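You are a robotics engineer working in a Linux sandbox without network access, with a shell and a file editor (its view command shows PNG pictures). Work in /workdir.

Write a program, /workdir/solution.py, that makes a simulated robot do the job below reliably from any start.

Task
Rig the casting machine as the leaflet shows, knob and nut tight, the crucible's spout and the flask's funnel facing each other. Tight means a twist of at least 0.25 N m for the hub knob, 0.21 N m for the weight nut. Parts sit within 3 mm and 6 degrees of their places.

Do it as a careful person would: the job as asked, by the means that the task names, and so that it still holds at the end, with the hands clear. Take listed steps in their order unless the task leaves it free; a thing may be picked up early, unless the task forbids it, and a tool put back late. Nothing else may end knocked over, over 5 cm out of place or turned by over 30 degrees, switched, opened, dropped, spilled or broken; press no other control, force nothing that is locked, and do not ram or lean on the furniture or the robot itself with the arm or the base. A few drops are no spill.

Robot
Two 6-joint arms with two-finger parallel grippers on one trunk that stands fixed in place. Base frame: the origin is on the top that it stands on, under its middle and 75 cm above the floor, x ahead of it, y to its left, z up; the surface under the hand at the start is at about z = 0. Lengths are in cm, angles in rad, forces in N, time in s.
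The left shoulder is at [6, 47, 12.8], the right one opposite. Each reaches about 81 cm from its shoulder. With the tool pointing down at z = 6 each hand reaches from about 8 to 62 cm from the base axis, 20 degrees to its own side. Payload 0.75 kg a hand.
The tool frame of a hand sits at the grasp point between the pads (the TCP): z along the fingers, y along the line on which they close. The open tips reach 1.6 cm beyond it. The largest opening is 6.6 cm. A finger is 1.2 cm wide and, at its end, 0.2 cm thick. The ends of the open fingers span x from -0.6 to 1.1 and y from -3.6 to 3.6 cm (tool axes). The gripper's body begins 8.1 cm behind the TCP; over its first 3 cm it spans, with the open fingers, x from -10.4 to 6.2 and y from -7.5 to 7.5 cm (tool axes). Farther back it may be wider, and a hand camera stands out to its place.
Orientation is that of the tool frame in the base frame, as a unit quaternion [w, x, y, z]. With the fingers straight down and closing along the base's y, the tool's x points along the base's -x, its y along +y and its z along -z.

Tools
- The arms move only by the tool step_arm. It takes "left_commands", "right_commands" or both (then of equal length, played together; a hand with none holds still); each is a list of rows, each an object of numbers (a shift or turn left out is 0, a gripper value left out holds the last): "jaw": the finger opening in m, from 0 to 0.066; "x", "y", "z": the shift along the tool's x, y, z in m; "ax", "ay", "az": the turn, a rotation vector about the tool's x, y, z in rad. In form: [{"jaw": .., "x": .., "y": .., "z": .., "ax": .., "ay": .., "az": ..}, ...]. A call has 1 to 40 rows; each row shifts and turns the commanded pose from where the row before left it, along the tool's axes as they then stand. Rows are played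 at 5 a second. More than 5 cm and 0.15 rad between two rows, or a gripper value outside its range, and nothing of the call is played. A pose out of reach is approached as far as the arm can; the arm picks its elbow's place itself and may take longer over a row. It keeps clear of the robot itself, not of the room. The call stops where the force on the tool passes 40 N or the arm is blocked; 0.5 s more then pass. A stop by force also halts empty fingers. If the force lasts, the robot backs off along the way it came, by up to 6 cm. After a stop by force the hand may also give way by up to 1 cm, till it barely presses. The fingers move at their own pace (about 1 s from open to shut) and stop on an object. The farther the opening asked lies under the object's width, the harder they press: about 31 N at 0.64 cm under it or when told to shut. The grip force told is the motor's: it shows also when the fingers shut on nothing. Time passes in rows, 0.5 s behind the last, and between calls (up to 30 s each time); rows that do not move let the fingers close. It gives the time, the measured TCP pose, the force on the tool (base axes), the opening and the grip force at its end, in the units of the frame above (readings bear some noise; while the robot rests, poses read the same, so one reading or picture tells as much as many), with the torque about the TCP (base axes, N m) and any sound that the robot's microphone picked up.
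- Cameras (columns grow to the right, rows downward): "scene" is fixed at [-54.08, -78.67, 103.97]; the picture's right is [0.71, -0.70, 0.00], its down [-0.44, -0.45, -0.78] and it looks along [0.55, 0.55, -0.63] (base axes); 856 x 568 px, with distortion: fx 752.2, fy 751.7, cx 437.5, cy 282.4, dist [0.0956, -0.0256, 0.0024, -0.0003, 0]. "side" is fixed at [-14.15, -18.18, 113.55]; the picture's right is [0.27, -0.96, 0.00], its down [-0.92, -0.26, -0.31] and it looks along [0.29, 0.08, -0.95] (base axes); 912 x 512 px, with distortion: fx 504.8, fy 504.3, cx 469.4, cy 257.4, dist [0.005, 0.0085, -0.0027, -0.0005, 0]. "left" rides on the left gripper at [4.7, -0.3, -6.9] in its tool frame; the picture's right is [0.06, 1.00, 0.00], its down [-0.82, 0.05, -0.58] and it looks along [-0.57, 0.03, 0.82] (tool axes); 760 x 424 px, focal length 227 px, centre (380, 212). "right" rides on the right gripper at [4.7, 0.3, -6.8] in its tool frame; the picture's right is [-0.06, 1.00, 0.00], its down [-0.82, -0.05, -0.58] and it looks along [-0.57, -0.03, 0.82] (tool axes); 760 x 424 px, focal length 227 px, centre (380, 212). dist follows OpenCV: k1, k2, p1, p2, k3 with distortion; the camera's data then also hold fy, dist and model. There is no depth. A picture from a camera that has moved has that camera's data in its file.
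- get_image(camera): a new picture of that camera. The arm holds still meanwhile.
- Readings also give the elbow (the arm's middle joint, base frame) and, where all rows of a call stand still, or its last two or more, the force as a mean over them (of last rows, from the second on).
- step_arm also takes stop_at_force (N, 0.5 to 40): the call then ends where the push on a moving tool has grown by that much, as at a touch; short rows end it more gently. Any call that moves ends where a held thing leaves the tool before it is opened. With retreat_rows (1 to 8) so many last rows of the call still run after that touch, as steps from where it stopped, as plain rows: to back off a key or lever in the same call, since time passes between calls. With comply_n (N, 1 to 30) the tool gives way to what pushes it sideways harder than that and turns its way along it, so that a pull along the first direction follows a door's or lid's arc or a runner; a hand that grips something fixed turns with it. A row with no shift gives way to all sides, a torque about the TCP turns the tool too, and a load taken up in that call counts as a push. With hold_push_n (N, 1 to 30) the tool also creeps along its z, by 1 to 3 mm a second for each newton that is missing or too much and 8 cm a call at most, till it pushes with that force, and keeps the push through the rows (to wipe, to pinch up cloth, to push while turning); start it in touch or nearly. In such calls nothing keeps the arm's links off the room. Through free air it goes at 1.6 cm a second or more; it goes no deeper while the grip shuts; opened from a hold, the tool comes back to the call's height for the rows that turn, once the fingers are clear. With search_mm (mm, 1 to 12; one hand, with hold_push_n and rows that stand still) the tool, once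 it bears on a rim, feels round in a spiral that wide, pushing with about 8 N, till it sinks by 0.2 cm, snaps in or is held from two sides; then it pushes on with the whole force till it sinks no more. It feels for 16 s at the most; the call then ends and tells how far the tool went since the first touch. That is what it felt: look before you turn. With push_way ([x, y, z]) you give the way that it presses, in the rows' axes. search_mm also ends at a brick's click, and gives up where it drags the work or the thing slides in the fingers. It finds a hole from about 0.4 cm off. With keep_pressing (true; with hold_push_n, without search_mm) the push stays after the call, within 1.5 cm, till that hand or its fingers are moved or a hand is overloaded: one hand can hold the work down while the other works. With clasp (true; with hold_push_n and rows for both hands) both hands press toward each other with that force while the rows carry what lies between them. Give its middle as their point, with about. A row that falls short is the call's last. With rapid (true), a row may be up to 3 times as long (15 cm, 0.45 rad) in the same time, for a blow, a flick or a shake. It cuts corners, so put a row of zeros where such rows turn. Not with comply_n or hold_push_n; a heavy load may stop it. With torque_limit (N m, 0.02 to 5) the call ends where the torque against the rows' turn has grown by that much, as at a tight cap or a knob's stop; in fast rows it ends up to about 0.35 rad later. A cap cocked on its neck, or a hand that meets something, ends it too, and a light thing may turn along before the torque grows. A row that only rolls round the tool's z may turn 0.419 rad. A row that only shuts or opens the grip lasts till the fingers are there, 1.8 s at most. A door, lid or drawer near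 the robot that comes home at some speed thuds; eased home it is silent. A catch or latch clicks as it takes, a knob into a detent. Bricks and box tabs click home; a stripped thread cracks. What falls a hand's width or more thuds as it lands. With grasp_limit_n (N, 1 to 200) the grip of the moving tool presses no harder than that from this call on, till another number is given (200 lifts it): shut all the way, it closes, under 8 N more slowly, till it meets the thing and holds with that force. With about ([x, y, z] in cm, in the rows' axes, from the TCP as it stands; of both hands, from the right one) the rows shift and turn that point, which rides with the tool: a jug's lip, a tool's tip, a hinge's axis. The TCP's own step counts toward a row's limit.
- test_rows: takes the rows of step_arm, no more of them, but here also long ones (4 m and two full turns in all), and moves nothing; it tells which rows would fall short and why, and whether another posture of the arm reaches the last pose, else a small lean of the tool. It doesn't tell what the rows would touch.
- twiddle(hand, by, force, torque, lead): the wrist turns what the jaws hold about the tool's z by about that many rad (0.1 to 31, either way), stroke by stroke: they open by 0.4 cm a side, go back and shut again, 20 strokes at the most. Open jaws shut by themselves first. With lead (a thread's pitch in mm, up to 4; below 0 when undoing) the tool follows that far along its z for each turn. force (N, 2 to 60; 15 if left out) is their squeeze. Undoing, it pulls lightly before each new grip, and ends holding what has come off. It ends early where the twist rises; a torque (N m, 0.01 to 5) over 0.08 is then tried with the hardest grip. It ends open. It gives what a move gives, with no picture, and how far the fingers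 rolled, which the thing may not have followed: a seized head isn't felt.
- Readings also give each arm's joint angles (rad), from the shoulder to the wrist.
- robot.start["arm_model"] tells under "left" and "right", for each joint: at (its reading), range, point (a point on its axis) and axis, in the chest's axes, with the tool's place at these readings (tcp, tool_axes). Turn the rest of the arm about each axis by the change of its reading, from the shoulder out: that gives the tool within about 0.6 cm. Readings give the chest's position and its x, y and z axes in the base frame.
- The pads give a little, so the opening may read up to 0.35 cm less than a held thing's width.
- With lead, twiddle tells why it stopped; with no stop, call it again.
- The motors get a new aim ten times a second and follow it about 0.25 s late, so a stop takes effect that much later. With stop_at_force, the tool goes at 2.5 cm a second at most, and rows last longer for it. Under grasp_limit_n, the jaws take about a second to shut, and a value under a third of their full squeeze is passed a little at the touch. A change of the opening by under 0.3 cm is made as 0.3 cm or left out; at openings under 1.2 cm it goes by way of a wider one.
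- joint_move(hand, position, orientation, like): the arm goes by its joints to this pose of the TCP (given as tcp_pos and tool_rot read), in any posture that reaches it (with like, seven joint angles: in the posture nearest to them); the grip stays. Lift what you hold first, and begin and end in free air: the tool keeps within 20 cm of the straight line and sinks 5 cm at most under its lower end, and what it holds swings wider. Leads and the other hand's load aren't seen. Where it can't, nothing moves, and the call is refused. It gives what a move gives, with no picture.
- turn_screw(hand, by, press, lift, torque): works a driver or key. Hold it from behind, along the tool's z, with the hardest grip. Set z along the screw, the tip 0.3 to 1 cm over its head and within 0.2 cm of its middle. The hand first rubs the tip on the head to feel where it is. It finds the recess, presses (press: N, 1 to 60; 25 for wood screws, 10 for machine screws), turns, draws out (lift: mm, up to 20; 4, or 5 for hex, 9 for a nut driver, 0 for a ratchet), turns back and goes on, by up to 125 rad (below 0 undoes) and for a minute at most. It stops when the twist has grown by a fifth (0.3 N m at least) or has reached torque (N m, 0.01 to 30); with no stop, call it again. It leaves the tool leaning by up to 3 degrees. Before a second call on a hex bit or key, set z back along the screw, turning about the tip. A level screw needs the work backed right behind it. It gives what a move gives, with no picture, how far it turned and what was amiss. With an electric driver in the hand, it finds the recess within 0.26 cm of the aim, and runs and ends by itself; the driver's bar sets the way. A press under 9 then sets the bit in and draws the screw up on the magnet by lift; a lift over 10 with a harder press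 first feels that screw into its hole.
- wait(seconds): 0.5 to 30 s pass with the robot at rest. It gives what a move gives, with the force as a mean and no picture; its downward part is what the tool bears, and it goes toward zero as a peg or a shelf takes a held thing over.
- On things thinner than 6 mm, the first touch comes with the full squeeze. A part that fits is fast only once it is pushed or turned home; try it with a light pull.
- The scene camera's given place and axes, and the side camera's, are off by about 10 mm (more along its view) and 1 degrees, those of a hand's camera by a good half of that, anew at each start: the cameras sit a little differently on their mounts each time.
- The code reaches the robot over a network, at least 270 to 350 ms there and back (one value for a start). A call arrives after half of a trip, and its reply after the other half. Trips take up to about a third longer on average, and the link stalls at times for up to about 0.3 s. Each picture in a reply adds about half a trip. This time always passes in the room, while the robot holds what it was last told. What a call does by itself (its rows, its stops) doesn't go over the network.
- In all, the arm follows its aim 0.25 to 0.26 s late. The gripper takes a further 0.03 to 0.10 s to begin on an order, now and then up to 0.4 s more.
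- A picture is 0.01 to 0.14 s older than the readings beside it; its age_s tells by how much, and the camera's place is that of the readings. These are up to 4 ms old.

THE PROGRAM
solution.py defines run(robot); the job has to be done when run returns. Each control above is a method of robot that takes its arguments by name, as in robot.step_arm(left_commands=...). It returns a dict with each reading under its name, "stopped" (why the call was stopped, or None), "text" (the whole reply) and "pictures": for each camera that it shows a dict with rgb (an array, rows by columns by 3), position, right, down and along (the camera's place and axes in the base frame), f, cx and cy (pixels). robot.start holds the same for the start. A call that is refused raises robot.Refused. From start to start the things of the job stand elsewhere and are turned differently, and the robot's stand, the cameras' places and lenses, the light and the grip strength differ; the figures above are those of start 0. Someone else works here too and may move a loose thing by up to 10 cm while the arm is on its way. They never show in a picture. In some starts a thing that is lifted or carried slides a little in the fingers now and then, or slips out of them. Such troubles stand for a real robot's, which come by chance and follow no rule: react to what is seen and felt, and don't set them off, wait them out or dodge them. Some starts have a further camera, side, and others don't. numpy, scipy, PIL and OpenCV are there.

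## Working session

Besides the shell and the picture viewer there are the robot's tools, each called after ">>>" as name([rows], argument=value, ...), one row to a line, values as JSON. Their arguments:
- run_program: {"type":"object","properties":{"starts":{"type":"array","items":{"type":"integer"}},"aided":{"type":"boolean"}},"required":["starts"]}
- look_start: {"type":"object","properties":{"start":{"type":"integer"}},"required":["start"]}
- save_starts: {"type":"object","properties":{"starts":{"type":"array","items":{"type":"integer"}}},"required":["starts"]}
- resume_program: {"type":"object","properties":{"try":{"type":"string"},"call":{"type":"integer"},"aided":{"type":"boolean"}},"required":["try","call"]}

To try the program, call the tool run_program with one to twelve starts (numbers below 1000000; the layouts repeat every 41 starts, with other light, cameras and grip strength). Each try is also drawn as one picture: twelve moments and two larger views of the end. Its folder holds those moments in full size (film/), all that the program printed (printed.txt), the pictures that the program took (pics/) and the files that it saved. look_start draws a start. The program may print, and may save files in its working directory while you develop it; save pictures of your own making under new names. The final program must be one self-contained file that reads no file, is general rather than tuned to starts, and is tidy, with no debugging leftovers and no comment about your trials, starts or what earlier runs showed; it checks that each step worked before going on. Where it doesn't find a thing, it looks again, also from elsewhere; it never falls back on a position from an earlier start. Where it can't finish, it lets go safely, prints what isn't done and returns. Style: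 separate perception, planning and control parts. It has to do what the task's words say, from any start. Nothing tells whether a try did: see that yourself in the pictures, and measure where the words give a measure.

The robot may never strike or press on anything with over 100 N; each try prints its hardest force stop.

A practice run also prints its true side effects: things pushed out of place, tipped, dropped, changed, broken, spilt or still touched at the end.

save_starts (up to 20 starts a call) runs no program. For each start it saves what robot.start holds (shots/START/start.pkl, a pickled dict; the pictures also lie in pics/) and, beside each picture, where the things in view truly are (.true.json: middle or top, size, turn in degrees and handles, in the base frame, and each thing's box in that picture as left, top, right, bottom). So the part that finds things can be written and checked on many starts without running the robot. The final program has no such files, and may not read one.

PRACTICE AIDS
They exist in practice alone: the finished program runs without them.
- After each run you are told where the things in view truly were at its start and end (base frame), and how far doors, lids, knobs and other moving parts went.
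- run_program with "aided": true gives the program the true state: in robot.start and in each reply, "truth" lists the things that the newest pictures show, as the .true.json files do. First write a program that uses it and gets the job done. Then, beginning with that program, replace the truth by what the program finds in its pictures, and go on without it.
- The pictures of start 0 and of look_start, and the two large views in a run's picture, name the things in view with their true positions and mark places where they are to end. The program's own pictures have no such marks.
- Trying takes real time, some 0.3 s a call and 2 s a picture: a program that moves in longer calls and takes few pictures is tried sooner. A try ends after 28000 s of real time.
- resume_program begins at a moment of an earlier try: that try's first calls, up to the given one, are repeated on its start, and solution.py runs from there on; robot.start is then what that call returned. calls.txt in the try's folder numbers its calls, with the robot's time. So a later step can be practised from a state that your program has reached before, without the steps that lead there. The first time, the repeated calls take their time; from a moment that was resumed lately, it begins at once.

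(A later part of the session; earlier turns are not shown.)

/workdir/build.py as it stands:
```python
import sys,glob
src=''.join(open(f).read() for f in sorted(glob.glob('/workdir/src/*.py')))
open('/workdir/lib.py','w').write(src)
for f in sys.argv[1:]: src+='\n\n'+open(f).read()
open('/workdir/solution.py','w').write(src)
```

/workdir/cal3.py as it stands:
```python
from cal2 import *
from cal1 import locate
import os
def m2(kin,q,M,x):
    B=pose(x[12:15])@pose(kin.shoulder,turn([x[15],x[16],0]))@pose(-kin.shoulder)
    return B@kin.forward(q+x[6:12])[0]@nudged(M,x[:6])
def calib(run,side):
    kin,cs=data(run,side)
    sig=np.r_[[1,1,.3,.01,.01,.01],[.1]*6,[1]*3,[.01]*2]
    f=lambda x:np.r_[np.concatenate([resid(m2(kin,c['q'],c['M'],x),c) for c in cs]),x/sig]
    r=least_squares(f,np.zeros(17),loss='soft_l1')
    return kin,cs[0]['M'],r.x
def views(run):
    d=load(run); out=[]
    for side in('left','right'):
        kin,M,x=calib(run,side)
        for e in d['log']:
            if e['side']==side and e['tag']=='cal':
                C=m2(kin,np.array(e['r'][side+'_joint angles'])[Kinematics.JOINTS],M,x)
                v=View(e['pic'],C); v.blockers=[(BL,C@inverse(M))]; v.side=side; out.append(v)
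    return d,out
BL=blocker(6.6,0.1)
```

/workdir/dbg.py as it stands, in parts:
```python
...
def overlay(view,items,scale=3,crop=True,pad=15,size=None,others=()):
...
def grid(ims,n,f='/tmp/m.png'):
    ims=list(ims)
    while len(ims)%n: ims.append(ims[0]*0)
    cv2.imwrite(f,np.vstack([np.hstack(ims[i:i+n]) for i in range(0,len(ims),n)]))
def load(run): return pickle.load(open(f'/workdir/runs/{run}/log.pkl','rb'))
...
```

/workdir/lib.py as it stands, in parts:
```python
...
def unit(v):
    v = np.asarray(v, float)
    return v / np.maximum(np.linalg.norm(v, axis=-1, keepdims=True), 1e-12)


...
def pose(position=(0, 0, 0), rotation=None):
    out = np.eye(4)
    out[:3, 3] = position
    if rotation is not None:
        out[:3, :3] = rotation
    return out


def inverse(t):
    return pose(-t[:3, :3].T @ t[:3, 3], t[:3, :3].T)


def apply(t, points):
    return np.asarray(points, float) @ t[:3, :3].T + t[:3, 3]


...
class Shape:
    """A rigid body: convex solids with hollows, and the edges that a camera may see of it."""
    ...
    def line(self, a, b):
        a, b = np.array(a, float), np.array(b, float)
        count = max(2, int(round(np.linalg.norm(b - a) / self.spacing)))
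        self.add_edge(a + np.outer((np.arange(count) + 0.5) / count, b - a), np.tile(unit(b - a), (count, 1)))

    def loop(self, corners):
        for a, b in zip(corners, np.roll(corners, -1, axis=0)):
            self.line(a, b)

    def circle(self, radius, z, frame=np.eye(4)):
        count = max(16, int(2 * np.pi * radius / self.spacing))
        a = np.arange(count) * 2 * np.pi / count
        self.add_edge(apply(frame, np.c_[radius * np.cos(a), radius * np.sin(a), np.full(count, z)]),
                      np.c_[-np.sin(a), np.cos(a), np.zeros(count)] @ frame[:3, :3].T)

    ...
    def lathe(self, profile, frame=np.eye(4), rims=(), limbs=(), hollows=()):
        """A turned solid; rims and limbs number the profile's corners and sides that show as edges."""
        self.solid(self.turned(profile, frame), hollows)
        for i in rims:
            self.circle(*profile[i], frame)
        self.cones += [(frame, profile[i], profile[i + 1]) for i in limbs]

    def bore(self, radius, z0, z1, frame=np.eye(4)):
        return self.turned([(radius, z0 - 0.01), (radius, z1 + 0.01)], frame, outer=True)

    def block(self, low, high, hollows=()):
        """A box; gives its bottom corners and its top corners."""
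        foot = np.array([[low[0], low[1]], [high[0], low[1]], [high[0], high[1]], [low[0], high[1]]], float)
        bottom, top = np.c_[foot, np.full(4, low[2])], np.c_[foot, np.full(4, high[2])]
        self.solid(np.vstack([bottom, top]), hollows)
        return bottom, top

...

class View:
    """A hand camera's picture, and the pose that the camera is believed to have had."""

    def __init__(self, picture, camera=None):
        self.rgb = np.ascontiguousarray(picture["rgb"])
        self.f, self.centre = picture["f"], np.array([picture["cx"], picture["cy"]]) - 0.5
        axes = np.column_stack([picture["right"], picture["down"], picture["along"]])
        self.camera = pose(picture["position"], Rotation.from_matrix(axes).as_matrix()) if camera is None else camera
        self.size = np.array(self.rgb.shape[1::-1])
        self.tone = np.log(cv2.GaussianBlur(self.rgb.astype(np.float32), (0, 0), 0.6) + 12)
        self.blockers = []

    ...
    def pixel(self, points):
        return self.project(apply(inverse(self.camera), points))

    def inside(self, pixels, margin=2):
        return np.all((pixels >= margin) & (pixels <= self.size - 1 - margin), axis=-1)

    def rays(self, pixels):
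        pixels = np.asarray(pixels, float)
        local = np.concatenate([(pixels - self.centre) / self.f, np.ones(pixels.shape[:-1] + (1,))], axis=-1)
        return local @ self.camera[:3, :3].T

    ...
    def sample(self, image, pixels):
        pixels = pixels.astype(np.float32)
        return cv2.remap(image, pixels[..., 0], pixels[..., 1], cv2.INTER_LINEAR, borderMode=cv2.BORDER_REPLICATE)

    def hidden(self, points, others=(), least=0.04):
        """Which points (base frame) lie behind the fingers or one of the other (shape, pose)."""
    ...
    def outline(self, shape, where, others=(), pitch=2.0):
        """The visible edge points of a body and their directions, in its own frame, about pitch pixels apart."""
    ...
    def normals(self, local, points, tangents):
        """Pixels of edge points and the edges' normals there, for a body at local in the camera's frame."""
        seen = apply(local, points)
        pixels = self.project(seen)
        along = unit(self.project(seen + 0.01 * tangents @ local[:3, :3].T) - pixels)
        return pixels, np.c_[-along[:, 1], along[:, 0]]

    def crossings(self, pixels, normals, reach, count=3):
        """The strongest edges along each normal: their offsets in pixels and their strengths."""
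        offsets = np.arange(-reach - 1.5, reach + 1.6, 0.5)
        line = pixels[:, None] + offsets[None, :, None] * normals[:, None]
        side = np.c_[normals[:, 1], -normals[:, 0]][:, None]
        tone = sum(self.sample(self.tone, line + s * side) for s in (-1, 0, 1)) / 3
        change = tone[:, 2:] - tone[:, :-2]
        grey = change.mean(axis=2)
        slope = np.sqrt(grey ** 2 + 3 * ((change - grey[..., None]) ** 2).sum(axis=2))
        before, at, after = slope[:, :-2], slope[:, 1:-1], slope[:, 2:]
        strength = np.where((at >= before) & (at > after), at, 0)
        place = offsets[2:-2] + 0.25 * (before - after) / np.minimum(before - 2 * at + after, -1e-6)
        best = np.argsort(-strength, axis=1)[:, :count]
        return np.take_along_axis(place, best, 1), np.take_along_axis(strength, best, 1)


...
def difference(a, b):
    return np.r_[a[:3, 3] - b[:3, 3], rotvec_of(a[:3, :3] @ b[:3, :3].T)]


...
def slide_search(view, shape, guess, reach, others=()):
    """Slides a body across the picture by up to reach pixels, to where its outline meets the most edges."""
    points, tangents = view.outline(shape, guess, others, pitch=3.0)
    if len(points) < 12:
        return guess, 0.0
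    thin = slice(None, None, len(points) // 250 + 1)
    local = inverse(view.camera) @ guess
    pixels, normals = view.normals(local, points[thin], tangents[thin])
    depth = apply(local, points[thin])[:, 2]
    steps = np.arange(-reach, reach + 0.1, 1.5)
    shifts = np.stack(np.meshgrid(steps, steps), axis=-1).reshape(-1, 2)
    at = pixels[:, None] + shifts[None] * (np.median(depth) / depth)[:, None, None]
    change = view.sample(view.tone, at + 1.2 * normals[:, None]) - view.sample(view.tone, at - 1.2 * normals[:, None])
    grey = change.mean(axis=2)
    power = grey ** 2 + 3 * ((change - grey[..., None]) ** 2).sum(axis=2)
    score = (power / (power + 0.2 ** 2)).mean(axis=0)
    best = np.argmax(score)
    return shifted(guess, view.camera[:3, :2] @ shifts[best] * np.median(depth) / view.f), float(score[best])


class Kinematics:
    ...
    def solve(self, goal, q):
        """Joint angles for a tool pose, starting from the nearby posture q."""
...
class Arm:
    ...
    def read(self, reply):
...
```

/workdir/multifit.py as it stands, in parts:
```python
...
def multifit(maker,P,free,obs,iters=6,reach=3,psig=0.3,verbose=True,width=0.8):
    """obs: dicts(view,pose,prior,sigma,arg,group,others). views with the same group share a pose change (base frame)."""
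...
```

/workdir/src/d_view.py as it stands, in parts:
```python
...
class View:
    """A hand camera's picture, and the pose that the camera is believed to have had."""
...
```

View /tmp/m.png

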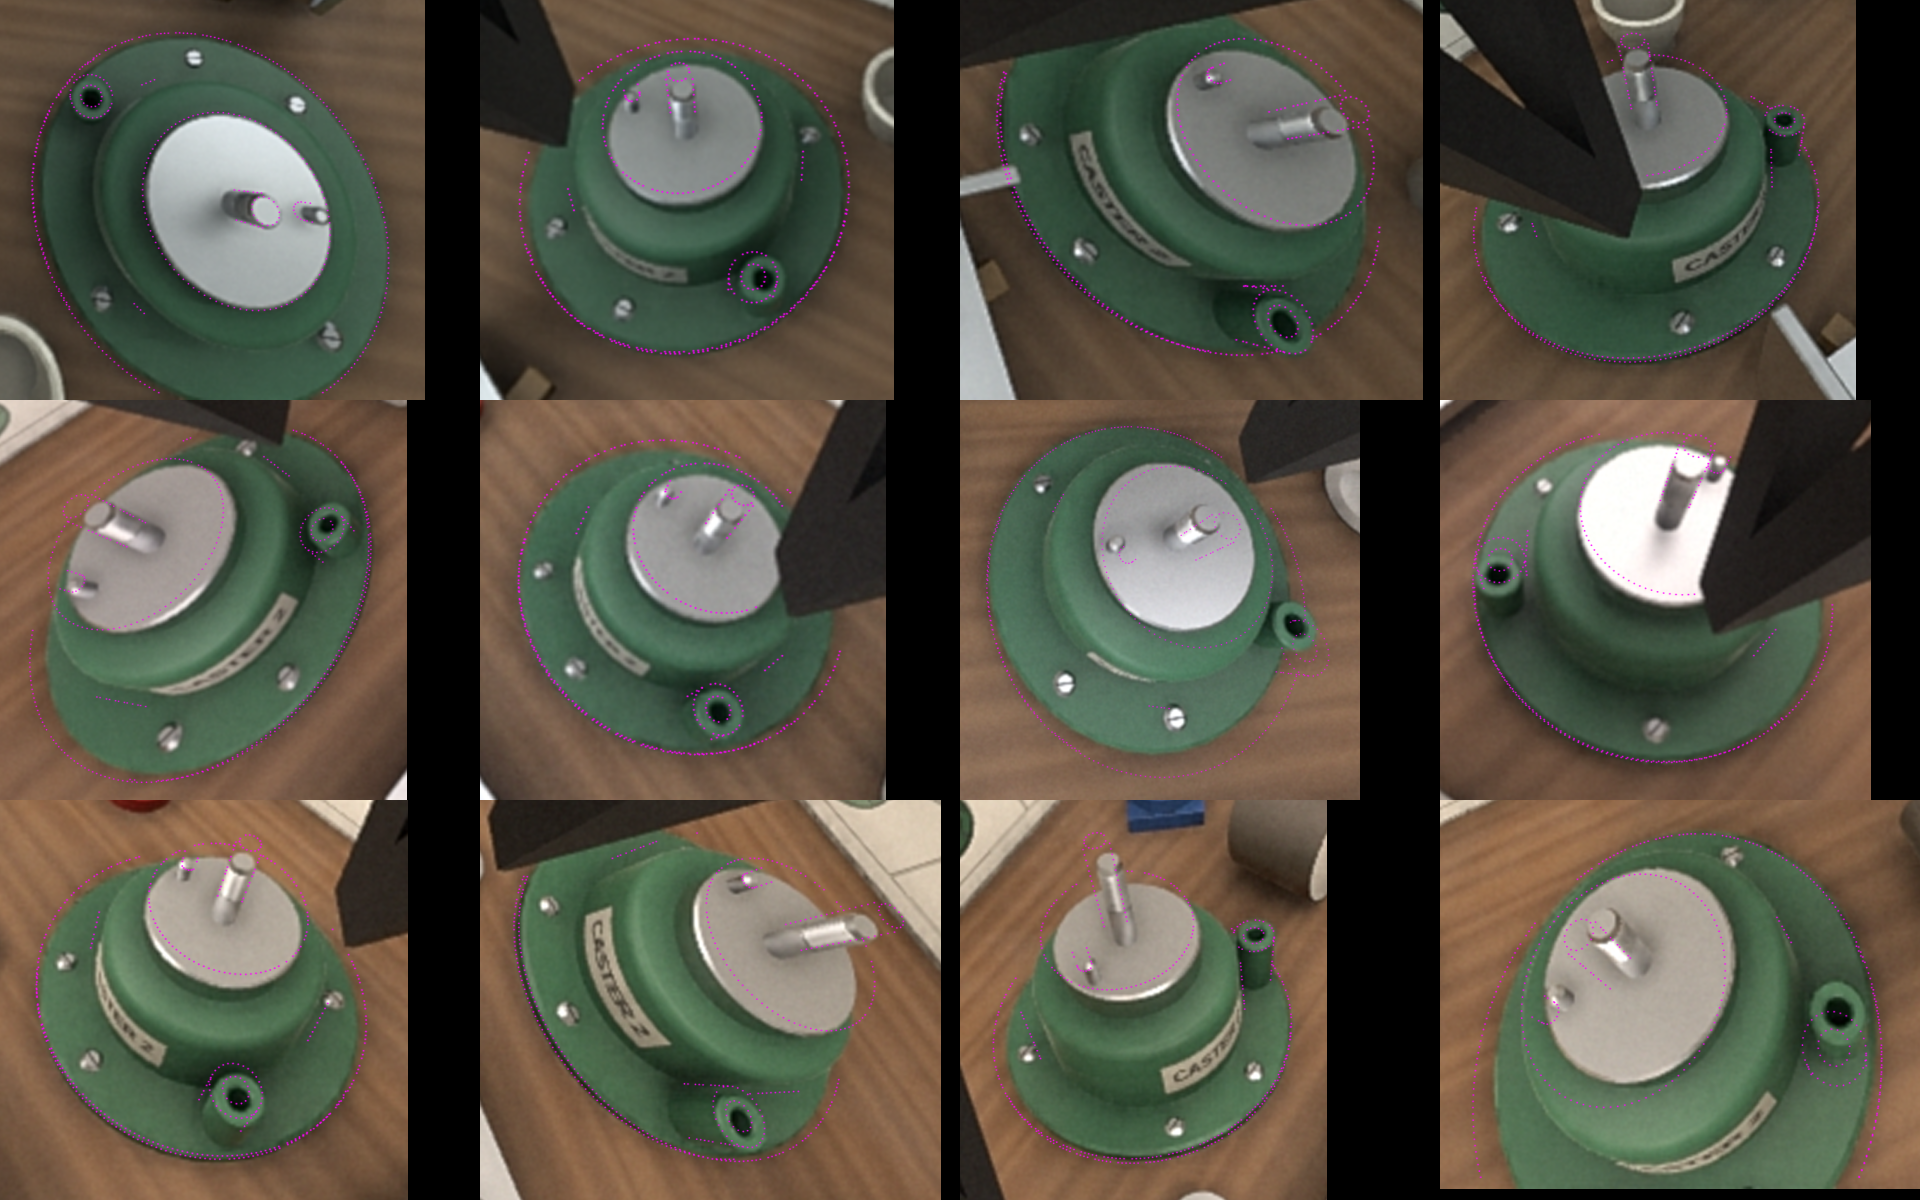

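```bash
cd /workdir && cat > dims.py <<'E'
# parametric models for dimension fitting (offline tool)
from lib import *
P0=dict(
 fl_r=7.5,fl_h=0.55,dome_r0=5.2,dome_r1=5.0,dome_z1=4.0,dome_r2=4.6,dome_z2=4.7,dome_r3=3.9,dome_z3=5.0,hub_r=3.2,hub_z=5.9,
 sp_r=0.5,sp_z=9.4,sp_c=0.1,pin_x=-2.2,pin_r=0.3,pin_z=6.9,so_x=5.0,so_y=-4.2,so_r=0.95,so_z=3.8,so_b=0.47,
 sc_r=0.42,sc_z=0.7,sc1x=0.0,sc1y=-6.5,sc2x=-4.0,sc2y=-5.0,sc3x=0.0,sc3y=6.5,
 bar_w=1.8,bar_t=1.2,x0=-14.2,x1=17.2,pl_t=0.6,pl_w=2.7,pl_z=7.4,pl_z0=0.0,h_r=0.56,h2_r=0.36,st_x=-11.5,st_r=0.4,st_z=6.9,st_c=0.08,
 p1=5.6,p2=8.4,p3=12.8,p4=15.6,p_r=0.28,p_z=2.0)
def base(p):
    s=Shape(0.2)
    s.lathe([(p['fl_r'],0),(p['fl_r'],p['fl_h'])],rims=(0,1))
    s.lathe([(p['dome_r0'],p['fl_h']),(p['dome_r1'],p['dome_z1']),(p['dome_r2'],p['dome_z2']),(p['dome_r3'],p['dome_z3'])],limbs=(0,))
    s.lathe([(p['hub_r'],p['dome_z3']),(p['hub_r'],p['hub_z'])],rims=(1,))
    s.lathe([(p['sp_r'],p['hub_z']),(p['sp_r'],p['sp_z']-p['sp_c']),(p['sp_r']-p['sp_c'],p['sp_z'])],rims=(2,),limbs=(0,))
    s.lathe([(p['pin_r'],p['hub_z']),(p['pin_r'],p['pin_z'])],pose([p['pin_x'],0,0]),limbs=(0,),rims=(0,))
    f=pose([p['so_x'],p['so_y'],0])
    s.lathe([(p['so_r'],p['fl_h']),(p['so_r'],p['so_z'])],f,rims=(1,),limbs=(0,))
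    s.circle(p['so_b'],p['so_z'],f)
    for k in '123': s.circle(p['sc_r'],p['sc_z'],pose([p['sc%sx'%k],p['sc%sy'%k],0]))
    return s
def bar(p):
    s=Shape(0.2); t=p['bar_t']; w=p['bar_w']; pin=pose([p['pin_x'],0,0])
    b,top=s.block((p['x0'],-w,0),(p['x1'],w,t),[s.bore(p['h_r'],0,t),s.bore(p['h2_r'],0,t,pin)])
    for i in (0,2,3): s.line(top[i],top[(i+1)%4])
    s.circle(p['h_r'],t); s.circle(p['h2_r'],t,pin)
    b,top=s.block((p['x1'],-p['pl_w'],p['pl_z0']),(p['x1']+p['pl_t'],p['pl_w'],p['pl_z']))
    s.loop(top)
    for i in range(4): s.line(b[i],top[i])
    s.lathe([(p['st_r'],t),(p['st_r'],p['st_z']-p['st_c']),(p['st_r']-p['st_c'],p['st_z'])],pose([p['st_x'],0,0]),rims=(0,2),limbs=(0,))
    for k in ('p1','p2','p3','p4'): s.lathe([(p['p_r'],t),(p['p_r'],p['p_z'])],pose([p[k],0,0]),rims=(0,),limbs=(0,))
    return s
E
cat > /tmp/a.py <<'E'
from cal3 import *
obs=[];P=dims.P0
for run in ('009_start1','009_start28','009_start39'):
    d,vs=views(run); T={t['name']:t for t in d['start']['truth']}
    c=np.array(T['flask chock']['centre'])
    B=pose([c[0]+3.0,c[1]+24.5,0],Rz(-90)); S=dims.base(P)
    vs.sort(key=lambda v:-len(v.outline(S,B)[0]))
    for v in vs[:10]: obs.append(dict(view=v,pose=B.copy(),prior=B,sigma=[.05,.05,.03,.002,.002,.002]))
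free=[k for k in P if k[:2] in('fl','hu','sp','pi','so','sc') or k=='dome_r0' or k=='dome_r1']
for reach in (8,5,3): P=multifit(dims.base,P,free,obs,iters=5,reach=reach)
print(np.mean([difference(o['pose'],o['prior']) for o in obs],0))
pickle.dump(P,open('/tmp/P.pkl','wb'))
grid([overlay(o['view'],[(dims.base(P),o['pose'])],scale=5,size=(600,500)) for o in obs[::5]],3)
E
time ./py /tmp/a.py
```

```text
support 0.64 rms 0.28 fl_r=7.616(3) fl_h=0.458(9) dome_r0=5.070(10) dome_r1=4.881(10) hub_r=3.226(2) hub_z=6.016(8) sp_r=0.481(4) sp_z=9.560(10) sp_c=0.074(6) pin_x=-2.407(8) pin_r=0.156(6) pin_z=6.900(300) so_x=5.030(7) so_y=-4.114(8) so_r=0.842(6) so_z=3.626(17) so_b=0.511(8) sc_r=0.386(6) sc_z=0.785(21) sc1x=-0.076(9) sc1y=-6.474(9) sc2x=-4.058(18) sc2y=-4.986(20) sc3x=0.103(33) sc3y=7.066(22)
support 0.65 rms 0.27 fl_r=7.616(3) fl_h=0.457(9) dome_r0=5.071(11) dome_r1=4.880(10) hub_r=3.227(2) hub_z=6.014(8) sp_r=0.485(4) sp_z=9.561(10) sp_c=0.081(6) pin_x=-2.411(8) pin_r=0.154(6) pin_z=6.900(300) so_x=5.047(7) so_y=-4.028(7) so_r=0.759(6) so_z=3.526(17) so_b=0.574(8) sc_r=0.392(6) sc_z=0.810(20) sc1x=-0.083(9) sc1y=-6.473(9) sc2x=-4.014(18) sc2y=-4.994(21) sc3x=0.087(28) sc3y=7.063(21)
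support 0.66 rms 0.27 fl_r=7.617(3) fl_h=0.455(9) dome_r0=5.072(11) dome_r1=4.880(10) hub_r=3.227(2) hub_z=6.012(8) sp_r=0.487(4) sp_z=9.560(10) sp_c=0.083(6) pin_x=-2.411(8) pin_r=0.154(6) pin_z=6.900(300) so_x=5.056(7) so_y=-3.946(7) so_r=0.698(5) so_z=3.436(15) so_b=0.633(7) sc_r=0.399(6) sc_z=0.824(19) sc1x=-0.085(9) sc1y=-6.479(9) sc2x=-3.986(18) sc2y=-4.986(20) sc3x=0.085(28) sc3y=7.053(21)
[ 0.02 -0.02  0.01  0.   -0.   -0.  ]
real	0m16.944s
user	0m16.:00s
sys	0m0.448s
```

View /tmp/m.png

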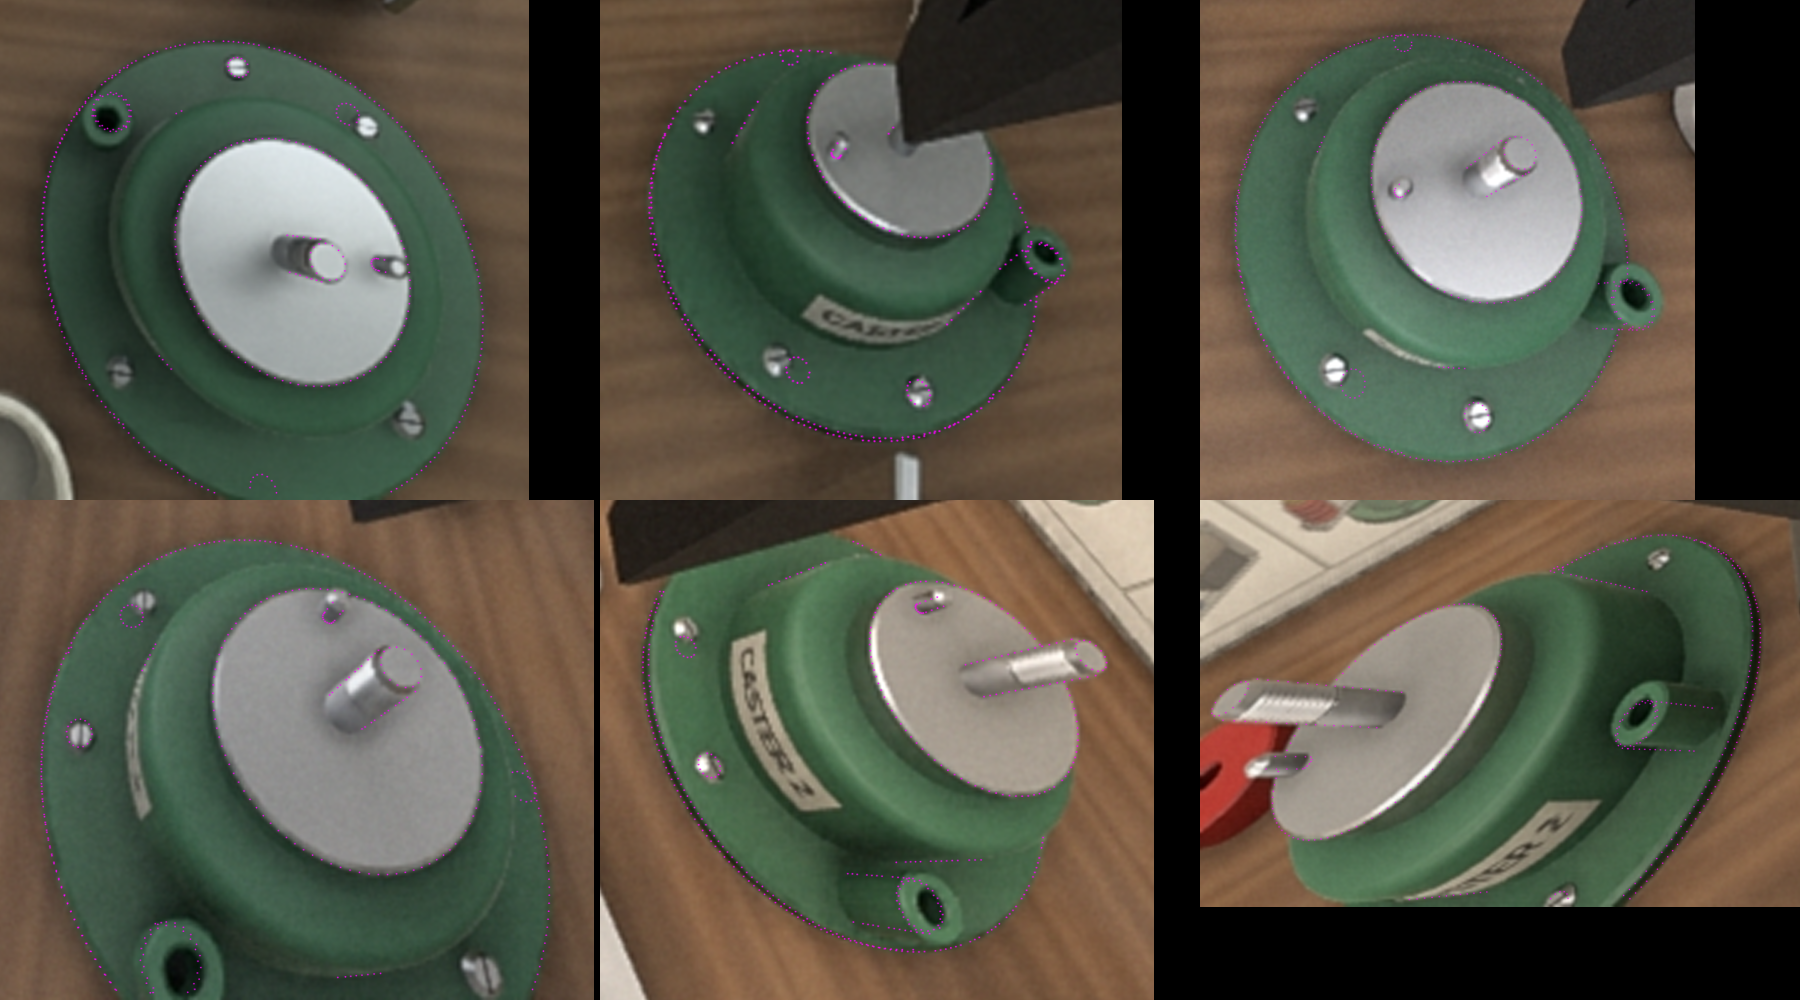

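```bash
cd /workdir && cat > /tmp/a.py <<'E'
from cal3 import *
obs=[];P=pickle.load(open('/tmp/P.pkl','rb')); obar=[]
P.update(so_x=5.0,so_y=-4.4,so_r=0.95,so_z=3.7,so_b=0.47,sc2x=-4.6,sc2y=-4.6,sc3x=4.6,sc3y=4.6,pin_r=0.28,pin_z=7.1)
for run in ('009_start1','009_start28','009_start39'):
    d,vs=views(run); T={t['name']:t for t in d['start']['truth']}
    c=np.array(T['flask chock']['centre'])
    B=pose([c[0]+3.0,c[1]+24.5,0],Rz(-90)); S=dims.base(P)
    vs.sort(key=lambda v:-len(v.outline(S,B)[0]))
    for v in vs[:12]: obs.append(dict(view=v,pose=B.copy(),prior=B,sigma=[.05,.05,.03,.002,.002,.002]))
    a=T['casting arm']
    if a['tilt']==0:
        A=pose(np.array(a['centre'])-[0,0,3.7]-Rz(a['yaw'])[:,0]*1.8,Rz(a['yaw'])); S=dims.bar(P)
        vs.sort(key=lambda v:-len(v.outline(S,A)[0]))
        for v in vs[:14]: obar.append(dict(view=v,pose=A.copy(),prior=A,sigma=[.05,.05,.03,.002,.002,.002]))
free=[k for k in P if k[:2] in('fl','hu','sp','pi','so','sc') or k=='dome_r0' or k=='dome_r1']
for reach in (4,3): P=multifit(dims.base,P,free,obs,iters=5,reach=reach)
ims=[overlay(o['view'],[(dims.base(P),o['pose'])],scale=5,size=(600,500)) for o in obs[::13]]
pickle.dump(P,open('/tmp/P2.pkl','wb'))
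free='bar_w bar_t x0 x1 pl_t pl_w pl_z pl_z0 h_r h2_r st_x st_r st_z p1 p2 p3 p4 p_r p_z'.split()
for reach in (6,3): P=multifit(dims.bar,P,free,obar,iters=5,reach=reach)
grid(ims,3,'/tmp/m1.png')
grid([overlay(o['view'],[(dims.bar(P),o['pose'])],scale=4,size=(900,420)) for o in obar[::7]],2,'/tmp/m2.png')
cv2.imwrite('/tmp/m.png',np.vstack([cv2.imread('/tmp/m1.png'),cv2.imread('/tmp/m2.png')]))
E
time ./py /tmp/a.py
```

```text
support 0.65 rms 0.28 fl_r=7.616(3) fl_h=0.458(8) dome_r0=5.070(10) dome_r1=4.879(9) hub_r=3.227(2) hub_z=6.017(7) sp_r=0.487(3) sp_z=9.563(10) sp_c=0.083(5) pin_x=-2.510(8) pin_r=0.237(6) pin_z=7.100(300) so_x=5.035(7) so_y=-4.353(7) so_r=0.980(6) so_z=3.544(15) so_b=0.362(8) sc_r=0.420(4) sc_z=0.777(14) sc1x=-0.068(8) sc1y=-6.492(8) sc2x=-4.599(9) sc2y=-4.598(9) sc3x=4.615(11) sc3y=4.559(12)
support 0.65 rms 0.27 fl_r=7.616(3) fl_h=0.458(8) dome_r0=5.072(10) dome_r1=4.879(9) hub_r=3.227(2) hub_z=6.017(7) sp_r=0.488(3) sp_z=9.563(10) sp_c=0.084(5) pin_x=-2.525(8) pin_r=0.244(6) pin_z=7.100(300) so_x=5.064(7) so_y=-4.308(6) so_r=0.990(5) so_z=3.480(14) so_b=0.322(6) sc_r=0.425(4) sc_z=0.775(14) sc1x=-0.057(8) sc1y=-6.496(8) sc2x=-4.594(9) sc2y=-4.601(9) sc3x=4.624(10) sc3y=4.548(11)
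support 0.74 rms 0.25 bar_w=1.873(2) bar_t=1.188(13) x0=-14.280(11) x1=17.232(12) pl_t=0.572(6) pl_w=2.622(4) pl_z=7.319(14) pl_z0=-0.000(300) h_r=0.420(5) h2_r=0.228(5) st_x=-11.523(10) st_r=0.373(3) st_z=6.815(17) p1=5.811(10) p2=8.613(11) p3=12.829(13) p4=15.630(16) p_r=0.251(3) p_z=2.000(300)
support 0.75 rms 0.25 bar_w=1.873(2) bar_t=1.190(13) x0=-14.280(11) x1=17.233(12) pl_t=0.572(6) pl_w=2.621(4) pl_z=7.310(14) pl_z0=-0.000(300) h_r=0.420(5) h2_r=0.227(5) st_x=-11.524(9) st_r=0.373(3) st_z=6.813(17) p1=5.815(10) p2=8.614(11) p3=12.830(13) p4=15.631(16) p_r=0.253(3) p_z=2.000(300)
real	0m20.952s
user	0m21.047s
sys	0m0.516s
```

View /tmp/m.png

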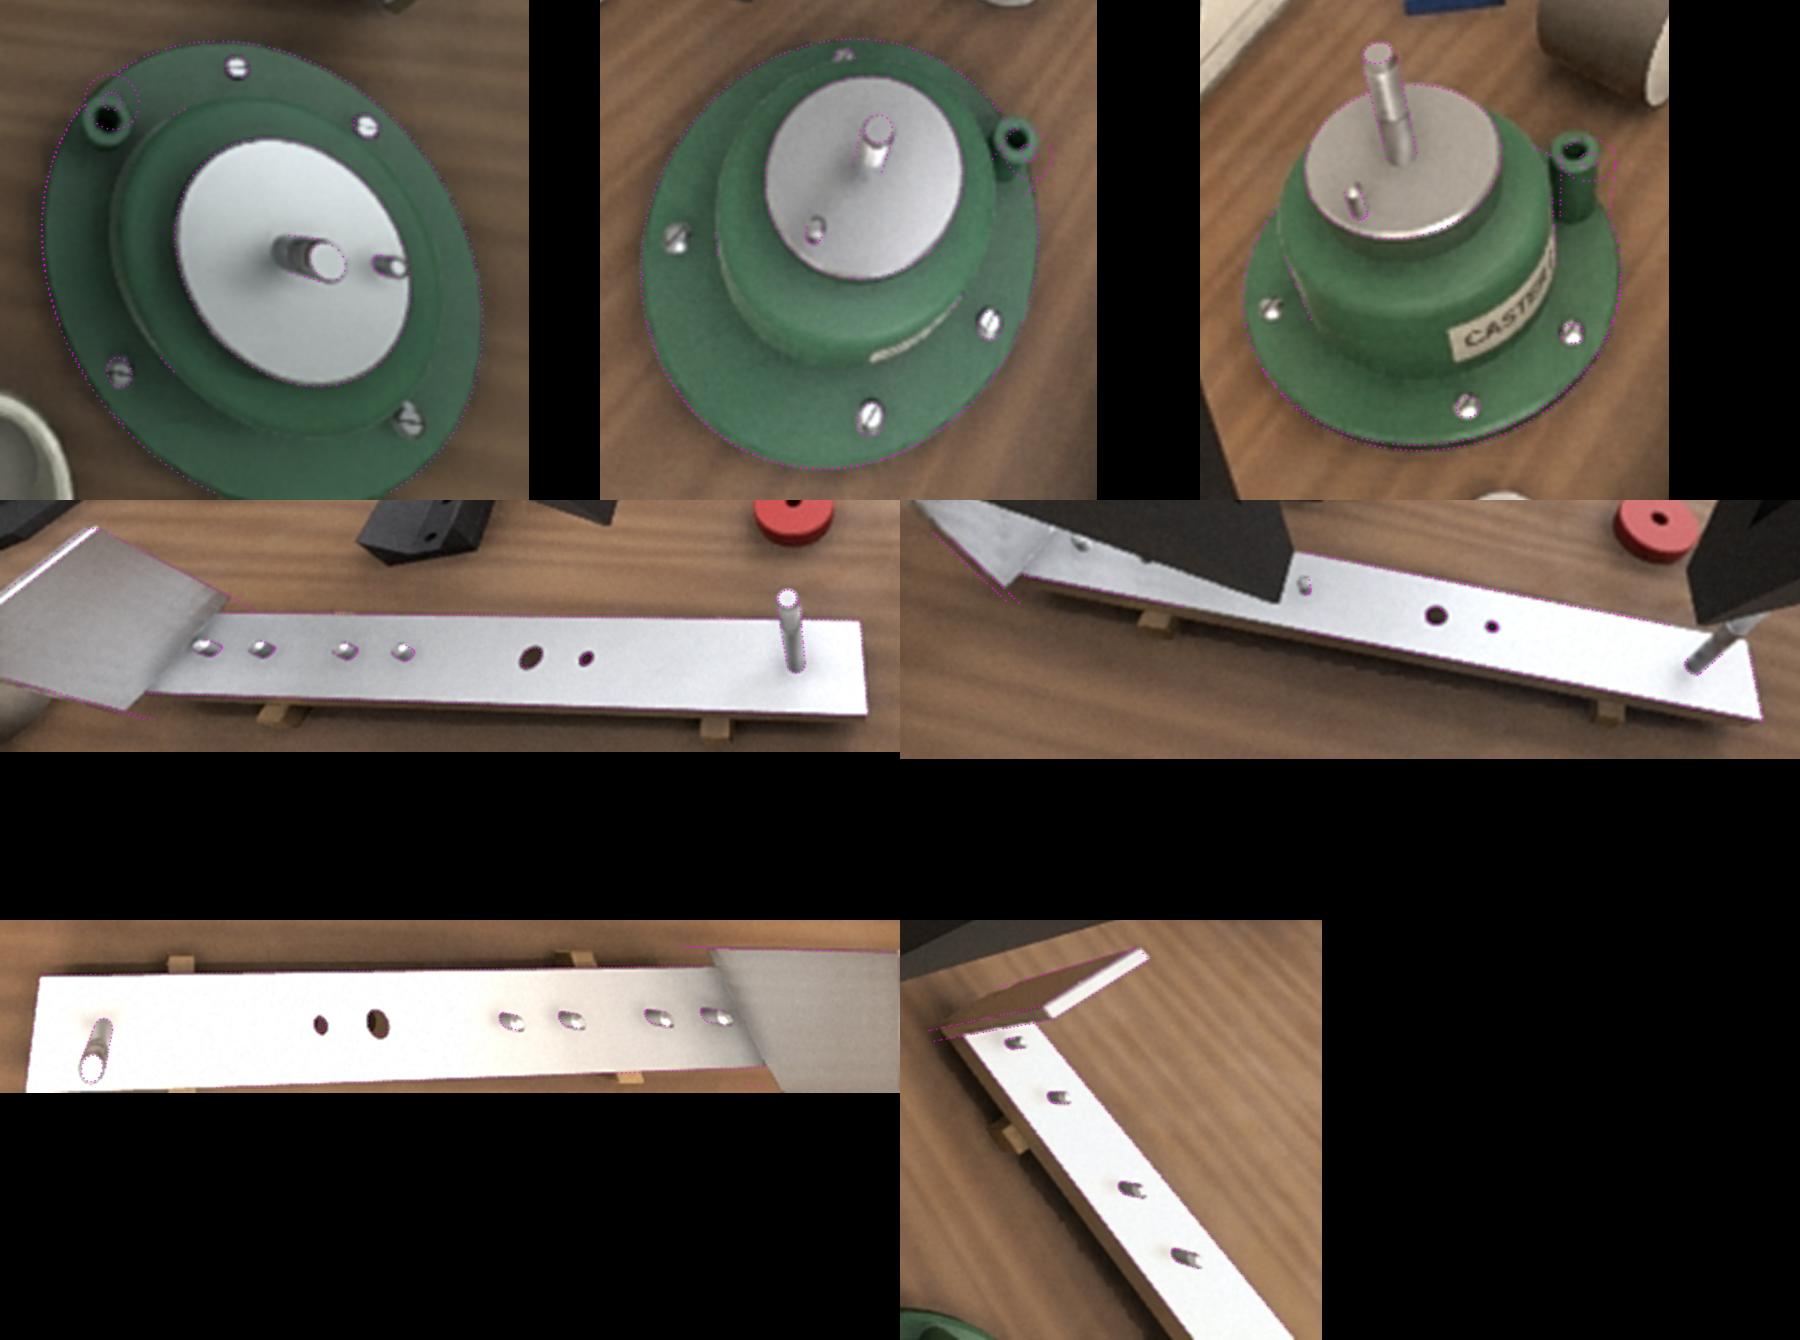

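```bash
cd /workdir && python3 - <<'E'
s=open('src/d_view.py').read()
s=s.replace("""        self.tone = np.log(cv2.GaussianBlur(self.rgb.astype(np.float32), (0, 0), 0.6) + 12)
""","""        self.tone = cv2.GaussianBlur(255 * (self.rgb.astype(np.float32) / 255) ** GAMMA, (0, 0), 0.6)
""")
s=s.replace("""        strength = np.where((at >= before) & (at > after), at, 0)
""","""        strength = np.where((at >= before) & (at > after), at, 0) / (tone[:, 2:-2].mean(axis=2) + 12)
""")
s=s.replace("""        change = view.sample(view.tone, at + 1.2 * normals[:, None]) - view.sample(view.tone, at - 1.2 * normals[:, None])""","XX")
s=s.replace("""    change = view.sample(view.tone, at + 1.2 * normals[:, None]) - view.sample(view.tone, at - 1.2 * normals[:, None])
""","""    ahead, behind = (view.sample(view.tone, at + s * normals[:, None]) for s in (1.2, -1.2))
    change = (ahead - behind) / ((ahead + behind).mean(axis=2, keepdims=True) / 2 + 12)
""")
s=s.replace("class View:","GAMMA = 1.0\n\n\nclass View:")
open('src/d_view.py','w').write(s)
E
python3 build.py; cat > /tmp/a.py <<'E'
from cal3 import *
import lib
P=pickle.load(open('/tmp/P2.pkl','rb'))
P.update(p1=5.8,p2=8.6,bar_w=1.85,h_r=.48,h2_r=.28,pl_z0=1.2)
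A_=[];b_=[]
for gamma in (1.0,1.5,2.2):
  lib.GAMMA=gamma; obs=[];obar=[]
  for run in ('009_start1','009_start28','009_start39'):
    d,vs=views(run); T={t['name']:t for t in d['start']['truth']}
    c=np.array(T['flask chock']['centre'])
    B=pose([c[0]+3.0,c[1]+24.5,0],Rz(-90)); S=dims.base(P)
    vs.sort(key=lambda v:-len(v.outline(S,B)[0]))
    for v in vs[:12]:
        obs.append(dict(view=v,pose=B.copy(),prior=B,sigma=[.05,.05,.03,.002,.002,.002]))
        if gamma==1:
            p=apply(B,[5.1,-3.9,3.6]); u=v.pixel(p)
            if v.inside(u,12) and not v.hidden(p[None],[(S,B)],0.5)[0]:
                x,y=np.round(u).astype(int); g=v.tone[y-9:y+10,x-9:x+10,1]; m=(g<g.min()+0.35*(np.median(g)-g.min())).astype(np.uint8)
                n,lab,st,ce=cv2.connectedComponentsWithStats(m); k=1+np.argmin(np.linalg.norm(ce[1:]-9,axis=1))
                r=unit(v.rays(ce[k]+[x-9,y-9])@B[:3,:3]); o=apply(inverse(B),v.camera[:3,3])
                if -r[2]>0.6: N=np.eye(3)-np.outer(r,r); A_.append(N); b_.append(N@o)
    a=T['casting arm']
    if a['tilt']==0:
        A=pose(np.array(a['centre'])-[0,0,3.7]-Rz(a['yaw'])[:,0]*1.8,Rz(a['yaw'])); S=dims.bar(P)
        vs.sort(key=lambda v:-len(v.outline(S,A)[0]))
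        for v in vs[:14]: obar.append(dict(view=v,pose=A.copy(),prior=A,sigma=[.05,.05,.03,.002,.002,.002]))
  if gamma==1:
    A_=np.array(A_);b_=np.array(b_);w=np.ones(len(A_))
    for i in range(10):
        x=np.linalg.solve((A_*w[:,None,None]).sum(0),(b_*w[:,None]).sum(0)); e=np.linalg.norm(A_@x-b_,axis=1); w=1/(1+(e/0.08)**2)
    print('socket',x,np.sort(e))
    P.update(so_x=x[0],so_y=x[1],so_z=x[2],so_r=0.85,so_b=0.48)
  free=[k for k in P if k[:2] in('fl','hu','sp','pi','so') or k=='dome_r0' or k=='dome_r1']
  multifit(dims.base,P,free,obs,iters=5,reach=3)
  free='bar_w bar_t x0 x1 pl_t pl_w pl_z h_r h2_r st_x st_r st_z p1 p2 p3 p4 p_r'.split()
  multifit(dims.bar,P,free,obar,iters=5,reach=3)
E
time ./py /tmp/a.py
```

```text
socket [ 5.19 -3.65  3.54] [0.01 0.01 0.01 0.01 0.02 0.02 0.02 0.02 0.03 0.03 0.03 0.03 0.03 0.04 0.04 0.04 0.05 0.05 0.06 0.06 0.06 0.07 0.07 0.07 0.09 0.1  0.11 0.12 0.12 0.13 0.14 0.15]
support 0.72 rms 0.25 fl_r=7.611(3) fl_h=0.518(7) dome_r0=5.054(10) dome_r1=4.867(9) hub_r=3.197(2) hub_z=6.053(6) sp_r=0.488(3) sp_z=9.578(9) sp_c=0.096(5) pin_x=-2.521(7) pin_r=0.254(5) pin_z=7.100(300) so_x=5.198(4) so_y=-3.647(4) so_r=0.915(3) so_z=3.490(9) so_b=0.433(4)
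support 0.81 rms 0.20 bar_w=1.835(2) bar_t=1.188(13) x0=-14.247(11) x1=17.243(12) pl_t=0.532(6) pl_w=2.623(4) pl_z=7.321(13) h_r=0.474(5) h2_r=0.280(5) st_x=-11.524(9) st_r=0.379(3) st_z=6.795(16) p1=5.810(10) p2=8.611(11) p3=12.828(13) p4=15.627(15) p_r=0.271(3)
support 0.72 rms 0.26 fl_r=7.609(3) fl_h=0.547(7) dome_r0=5.046(9) dome_r1=4.863(9) hub_r=3.187(2) hub_z=6.070(6) sp_r=0.488(3) sp_z=9.589(9) sp_c=0.100(5) pin_x=-2.514(7) pin_r=0.259(5) pin_z=7.100(300) so_x=5.192(4) so_y=-3.652(4) so_r=0.906(3) so_z=3.521(9) so_b=0.455(4)
support 0.83 rms 0.19 bar_w=1.825(1) bar_t=1.189(13) x0=-14.235(10) x1=17.243(12) pl_t=0.520(6) pl_w=2.641(4) pl_z=7.320(13) h_r=0.489(5) h2_r=0.296(5) st_x=-11.520(9) st_r=0.381(3) st_z=6.793(15) p1=5.809(10) p2=8.611(11) p3=12.825(13) p4=15.625(15) p_r=0.277(3)
support 0.70 rms 0.28 fl_r=7.605(2) fl_h=0.586(7) dome_r0=5.038(9) dome_r1=4.859(9) hub_r=3.173(2) hub_z=6.092(6) sp_r=0.491(3) sp_z=9.601(9) sp_c=0.105(5) pin_x=-2.512(7) pin_r=0.262(5) pin_z=7.100(300) so_x=5.187(4) so_y=-3.656(4) so_r=0.895(3) so_z=3.553(9) so_b=0.475(4)
support 0.84 rms 0.19 bar_w=1.815(1) bar_t=1.191(13) x0=-14.224(10) x1=17.243(12) pl_t=0.508(6) pl_w=2.656(4) pl_z=7.320(13) h_r=0.503(5) h2_r=0.310(5) st_x=-11.517(9) st_r=0.384(3) st_z=6.793(15) p1=5.808(9) p2=8.610(10) p3=12.822(13) p4=15.621(15) p_r=0.284(3)
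real	0m38.283s
user	0m38.337s
sys	0m0.718s
```

```bash
cd /workdir && python3 - <<'E'
s=open('src/d_view.py').read()
s=s.replace("GAMMA = 1.0\n\n\n","").replace("255 * (self.rgb.astype(np.float32) / 255) ** GAMMA","(self.rgb.astype(np.float32) / 255) ** 2")
s=s.replace("/ (tone[:, 2:-2].mean(axis=2) + 12)","/ (2 * tone[:, 2:-2].mean(axis=2) + 0.02)")
s=s.replace("/ ((ahead + behind).mean(axis=2, keepdims=True) / 2 + 12)","/ ((ahead + behind).mean(axis=2, keepdims=True) + 0.02)")
open('src/d_view.py','w').write(s)
E
python3 build.py
cat > /tmp/a.py <<'E'
from cal3 import *
ims=[]
def crop(v,c,R):
    u=v.pixel(np.array(c)); z=np.linalg.norm(apply(inverse(v.camera),c)); r=int(227*R/apply(inverse(v.camera),c)[2])
    im=cv2.copyMakeBorder(v.rgb,300,300,300,300,cv2.BORDER_CONSTANT)[int(u[1])+300-r:int(u[1])+300+r,int(u[0])+300-r:int(u[0])+300+r]
    im=((im/255)**0.7*255).astype(np.uint8)
    return cv2.resize(im[::-1,::-1,::-1],(300,300),interpolation=cv2.INTER_CUBIC)
d=load('008_start1')
for e in d['log']:
    if e['tag'] in ('knob','nut'):
        c=[t for t in d['start']['truth'] if t['name']==names[e['tag']]][0]['centre']; ims.append(crop(View(e['pic']),c,3.2))
ims=ims[1::2]
allv=[(views(r)) for r in ('009_start1','009_start28','009_start39')]
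for name,R,n in (('hub knob',3,5),('weight nut',2.5,5),('plaster flask',4.2,6),('crucible',4,4)):
    c=[]
    for d,vs in allv:
        t=[t for t in d['start']['truth'] if t['name']==name][0]; p=np.array(t['centre'])
        for v in vs:
            r=p-v.camera[:3,3]
            if v.inside(v.pixel(p),20) and apply(inverse(v.camera),p)[2]>5 and not v.hidden(p+np.array([[0,0,1.],[1,0,0],[0,1,0],[-1,0,0],[0,-1,0]])*2).any():
                sc=-unit(r)[2] if name!='plaster flask' else unit(r)@Rz(t['yaw'])[:,0]
                c.append((sc,v,p))
    c.sort(key=lambda a:a[0])
    if name=='plaster flask': c=c[:3]+c[-3:]
    ims+=[crop(v,p,R) for _,v,p in c[:n]]
grid(ims,6)
E
./py /tmp/a.py
```

```text
(no output)
```

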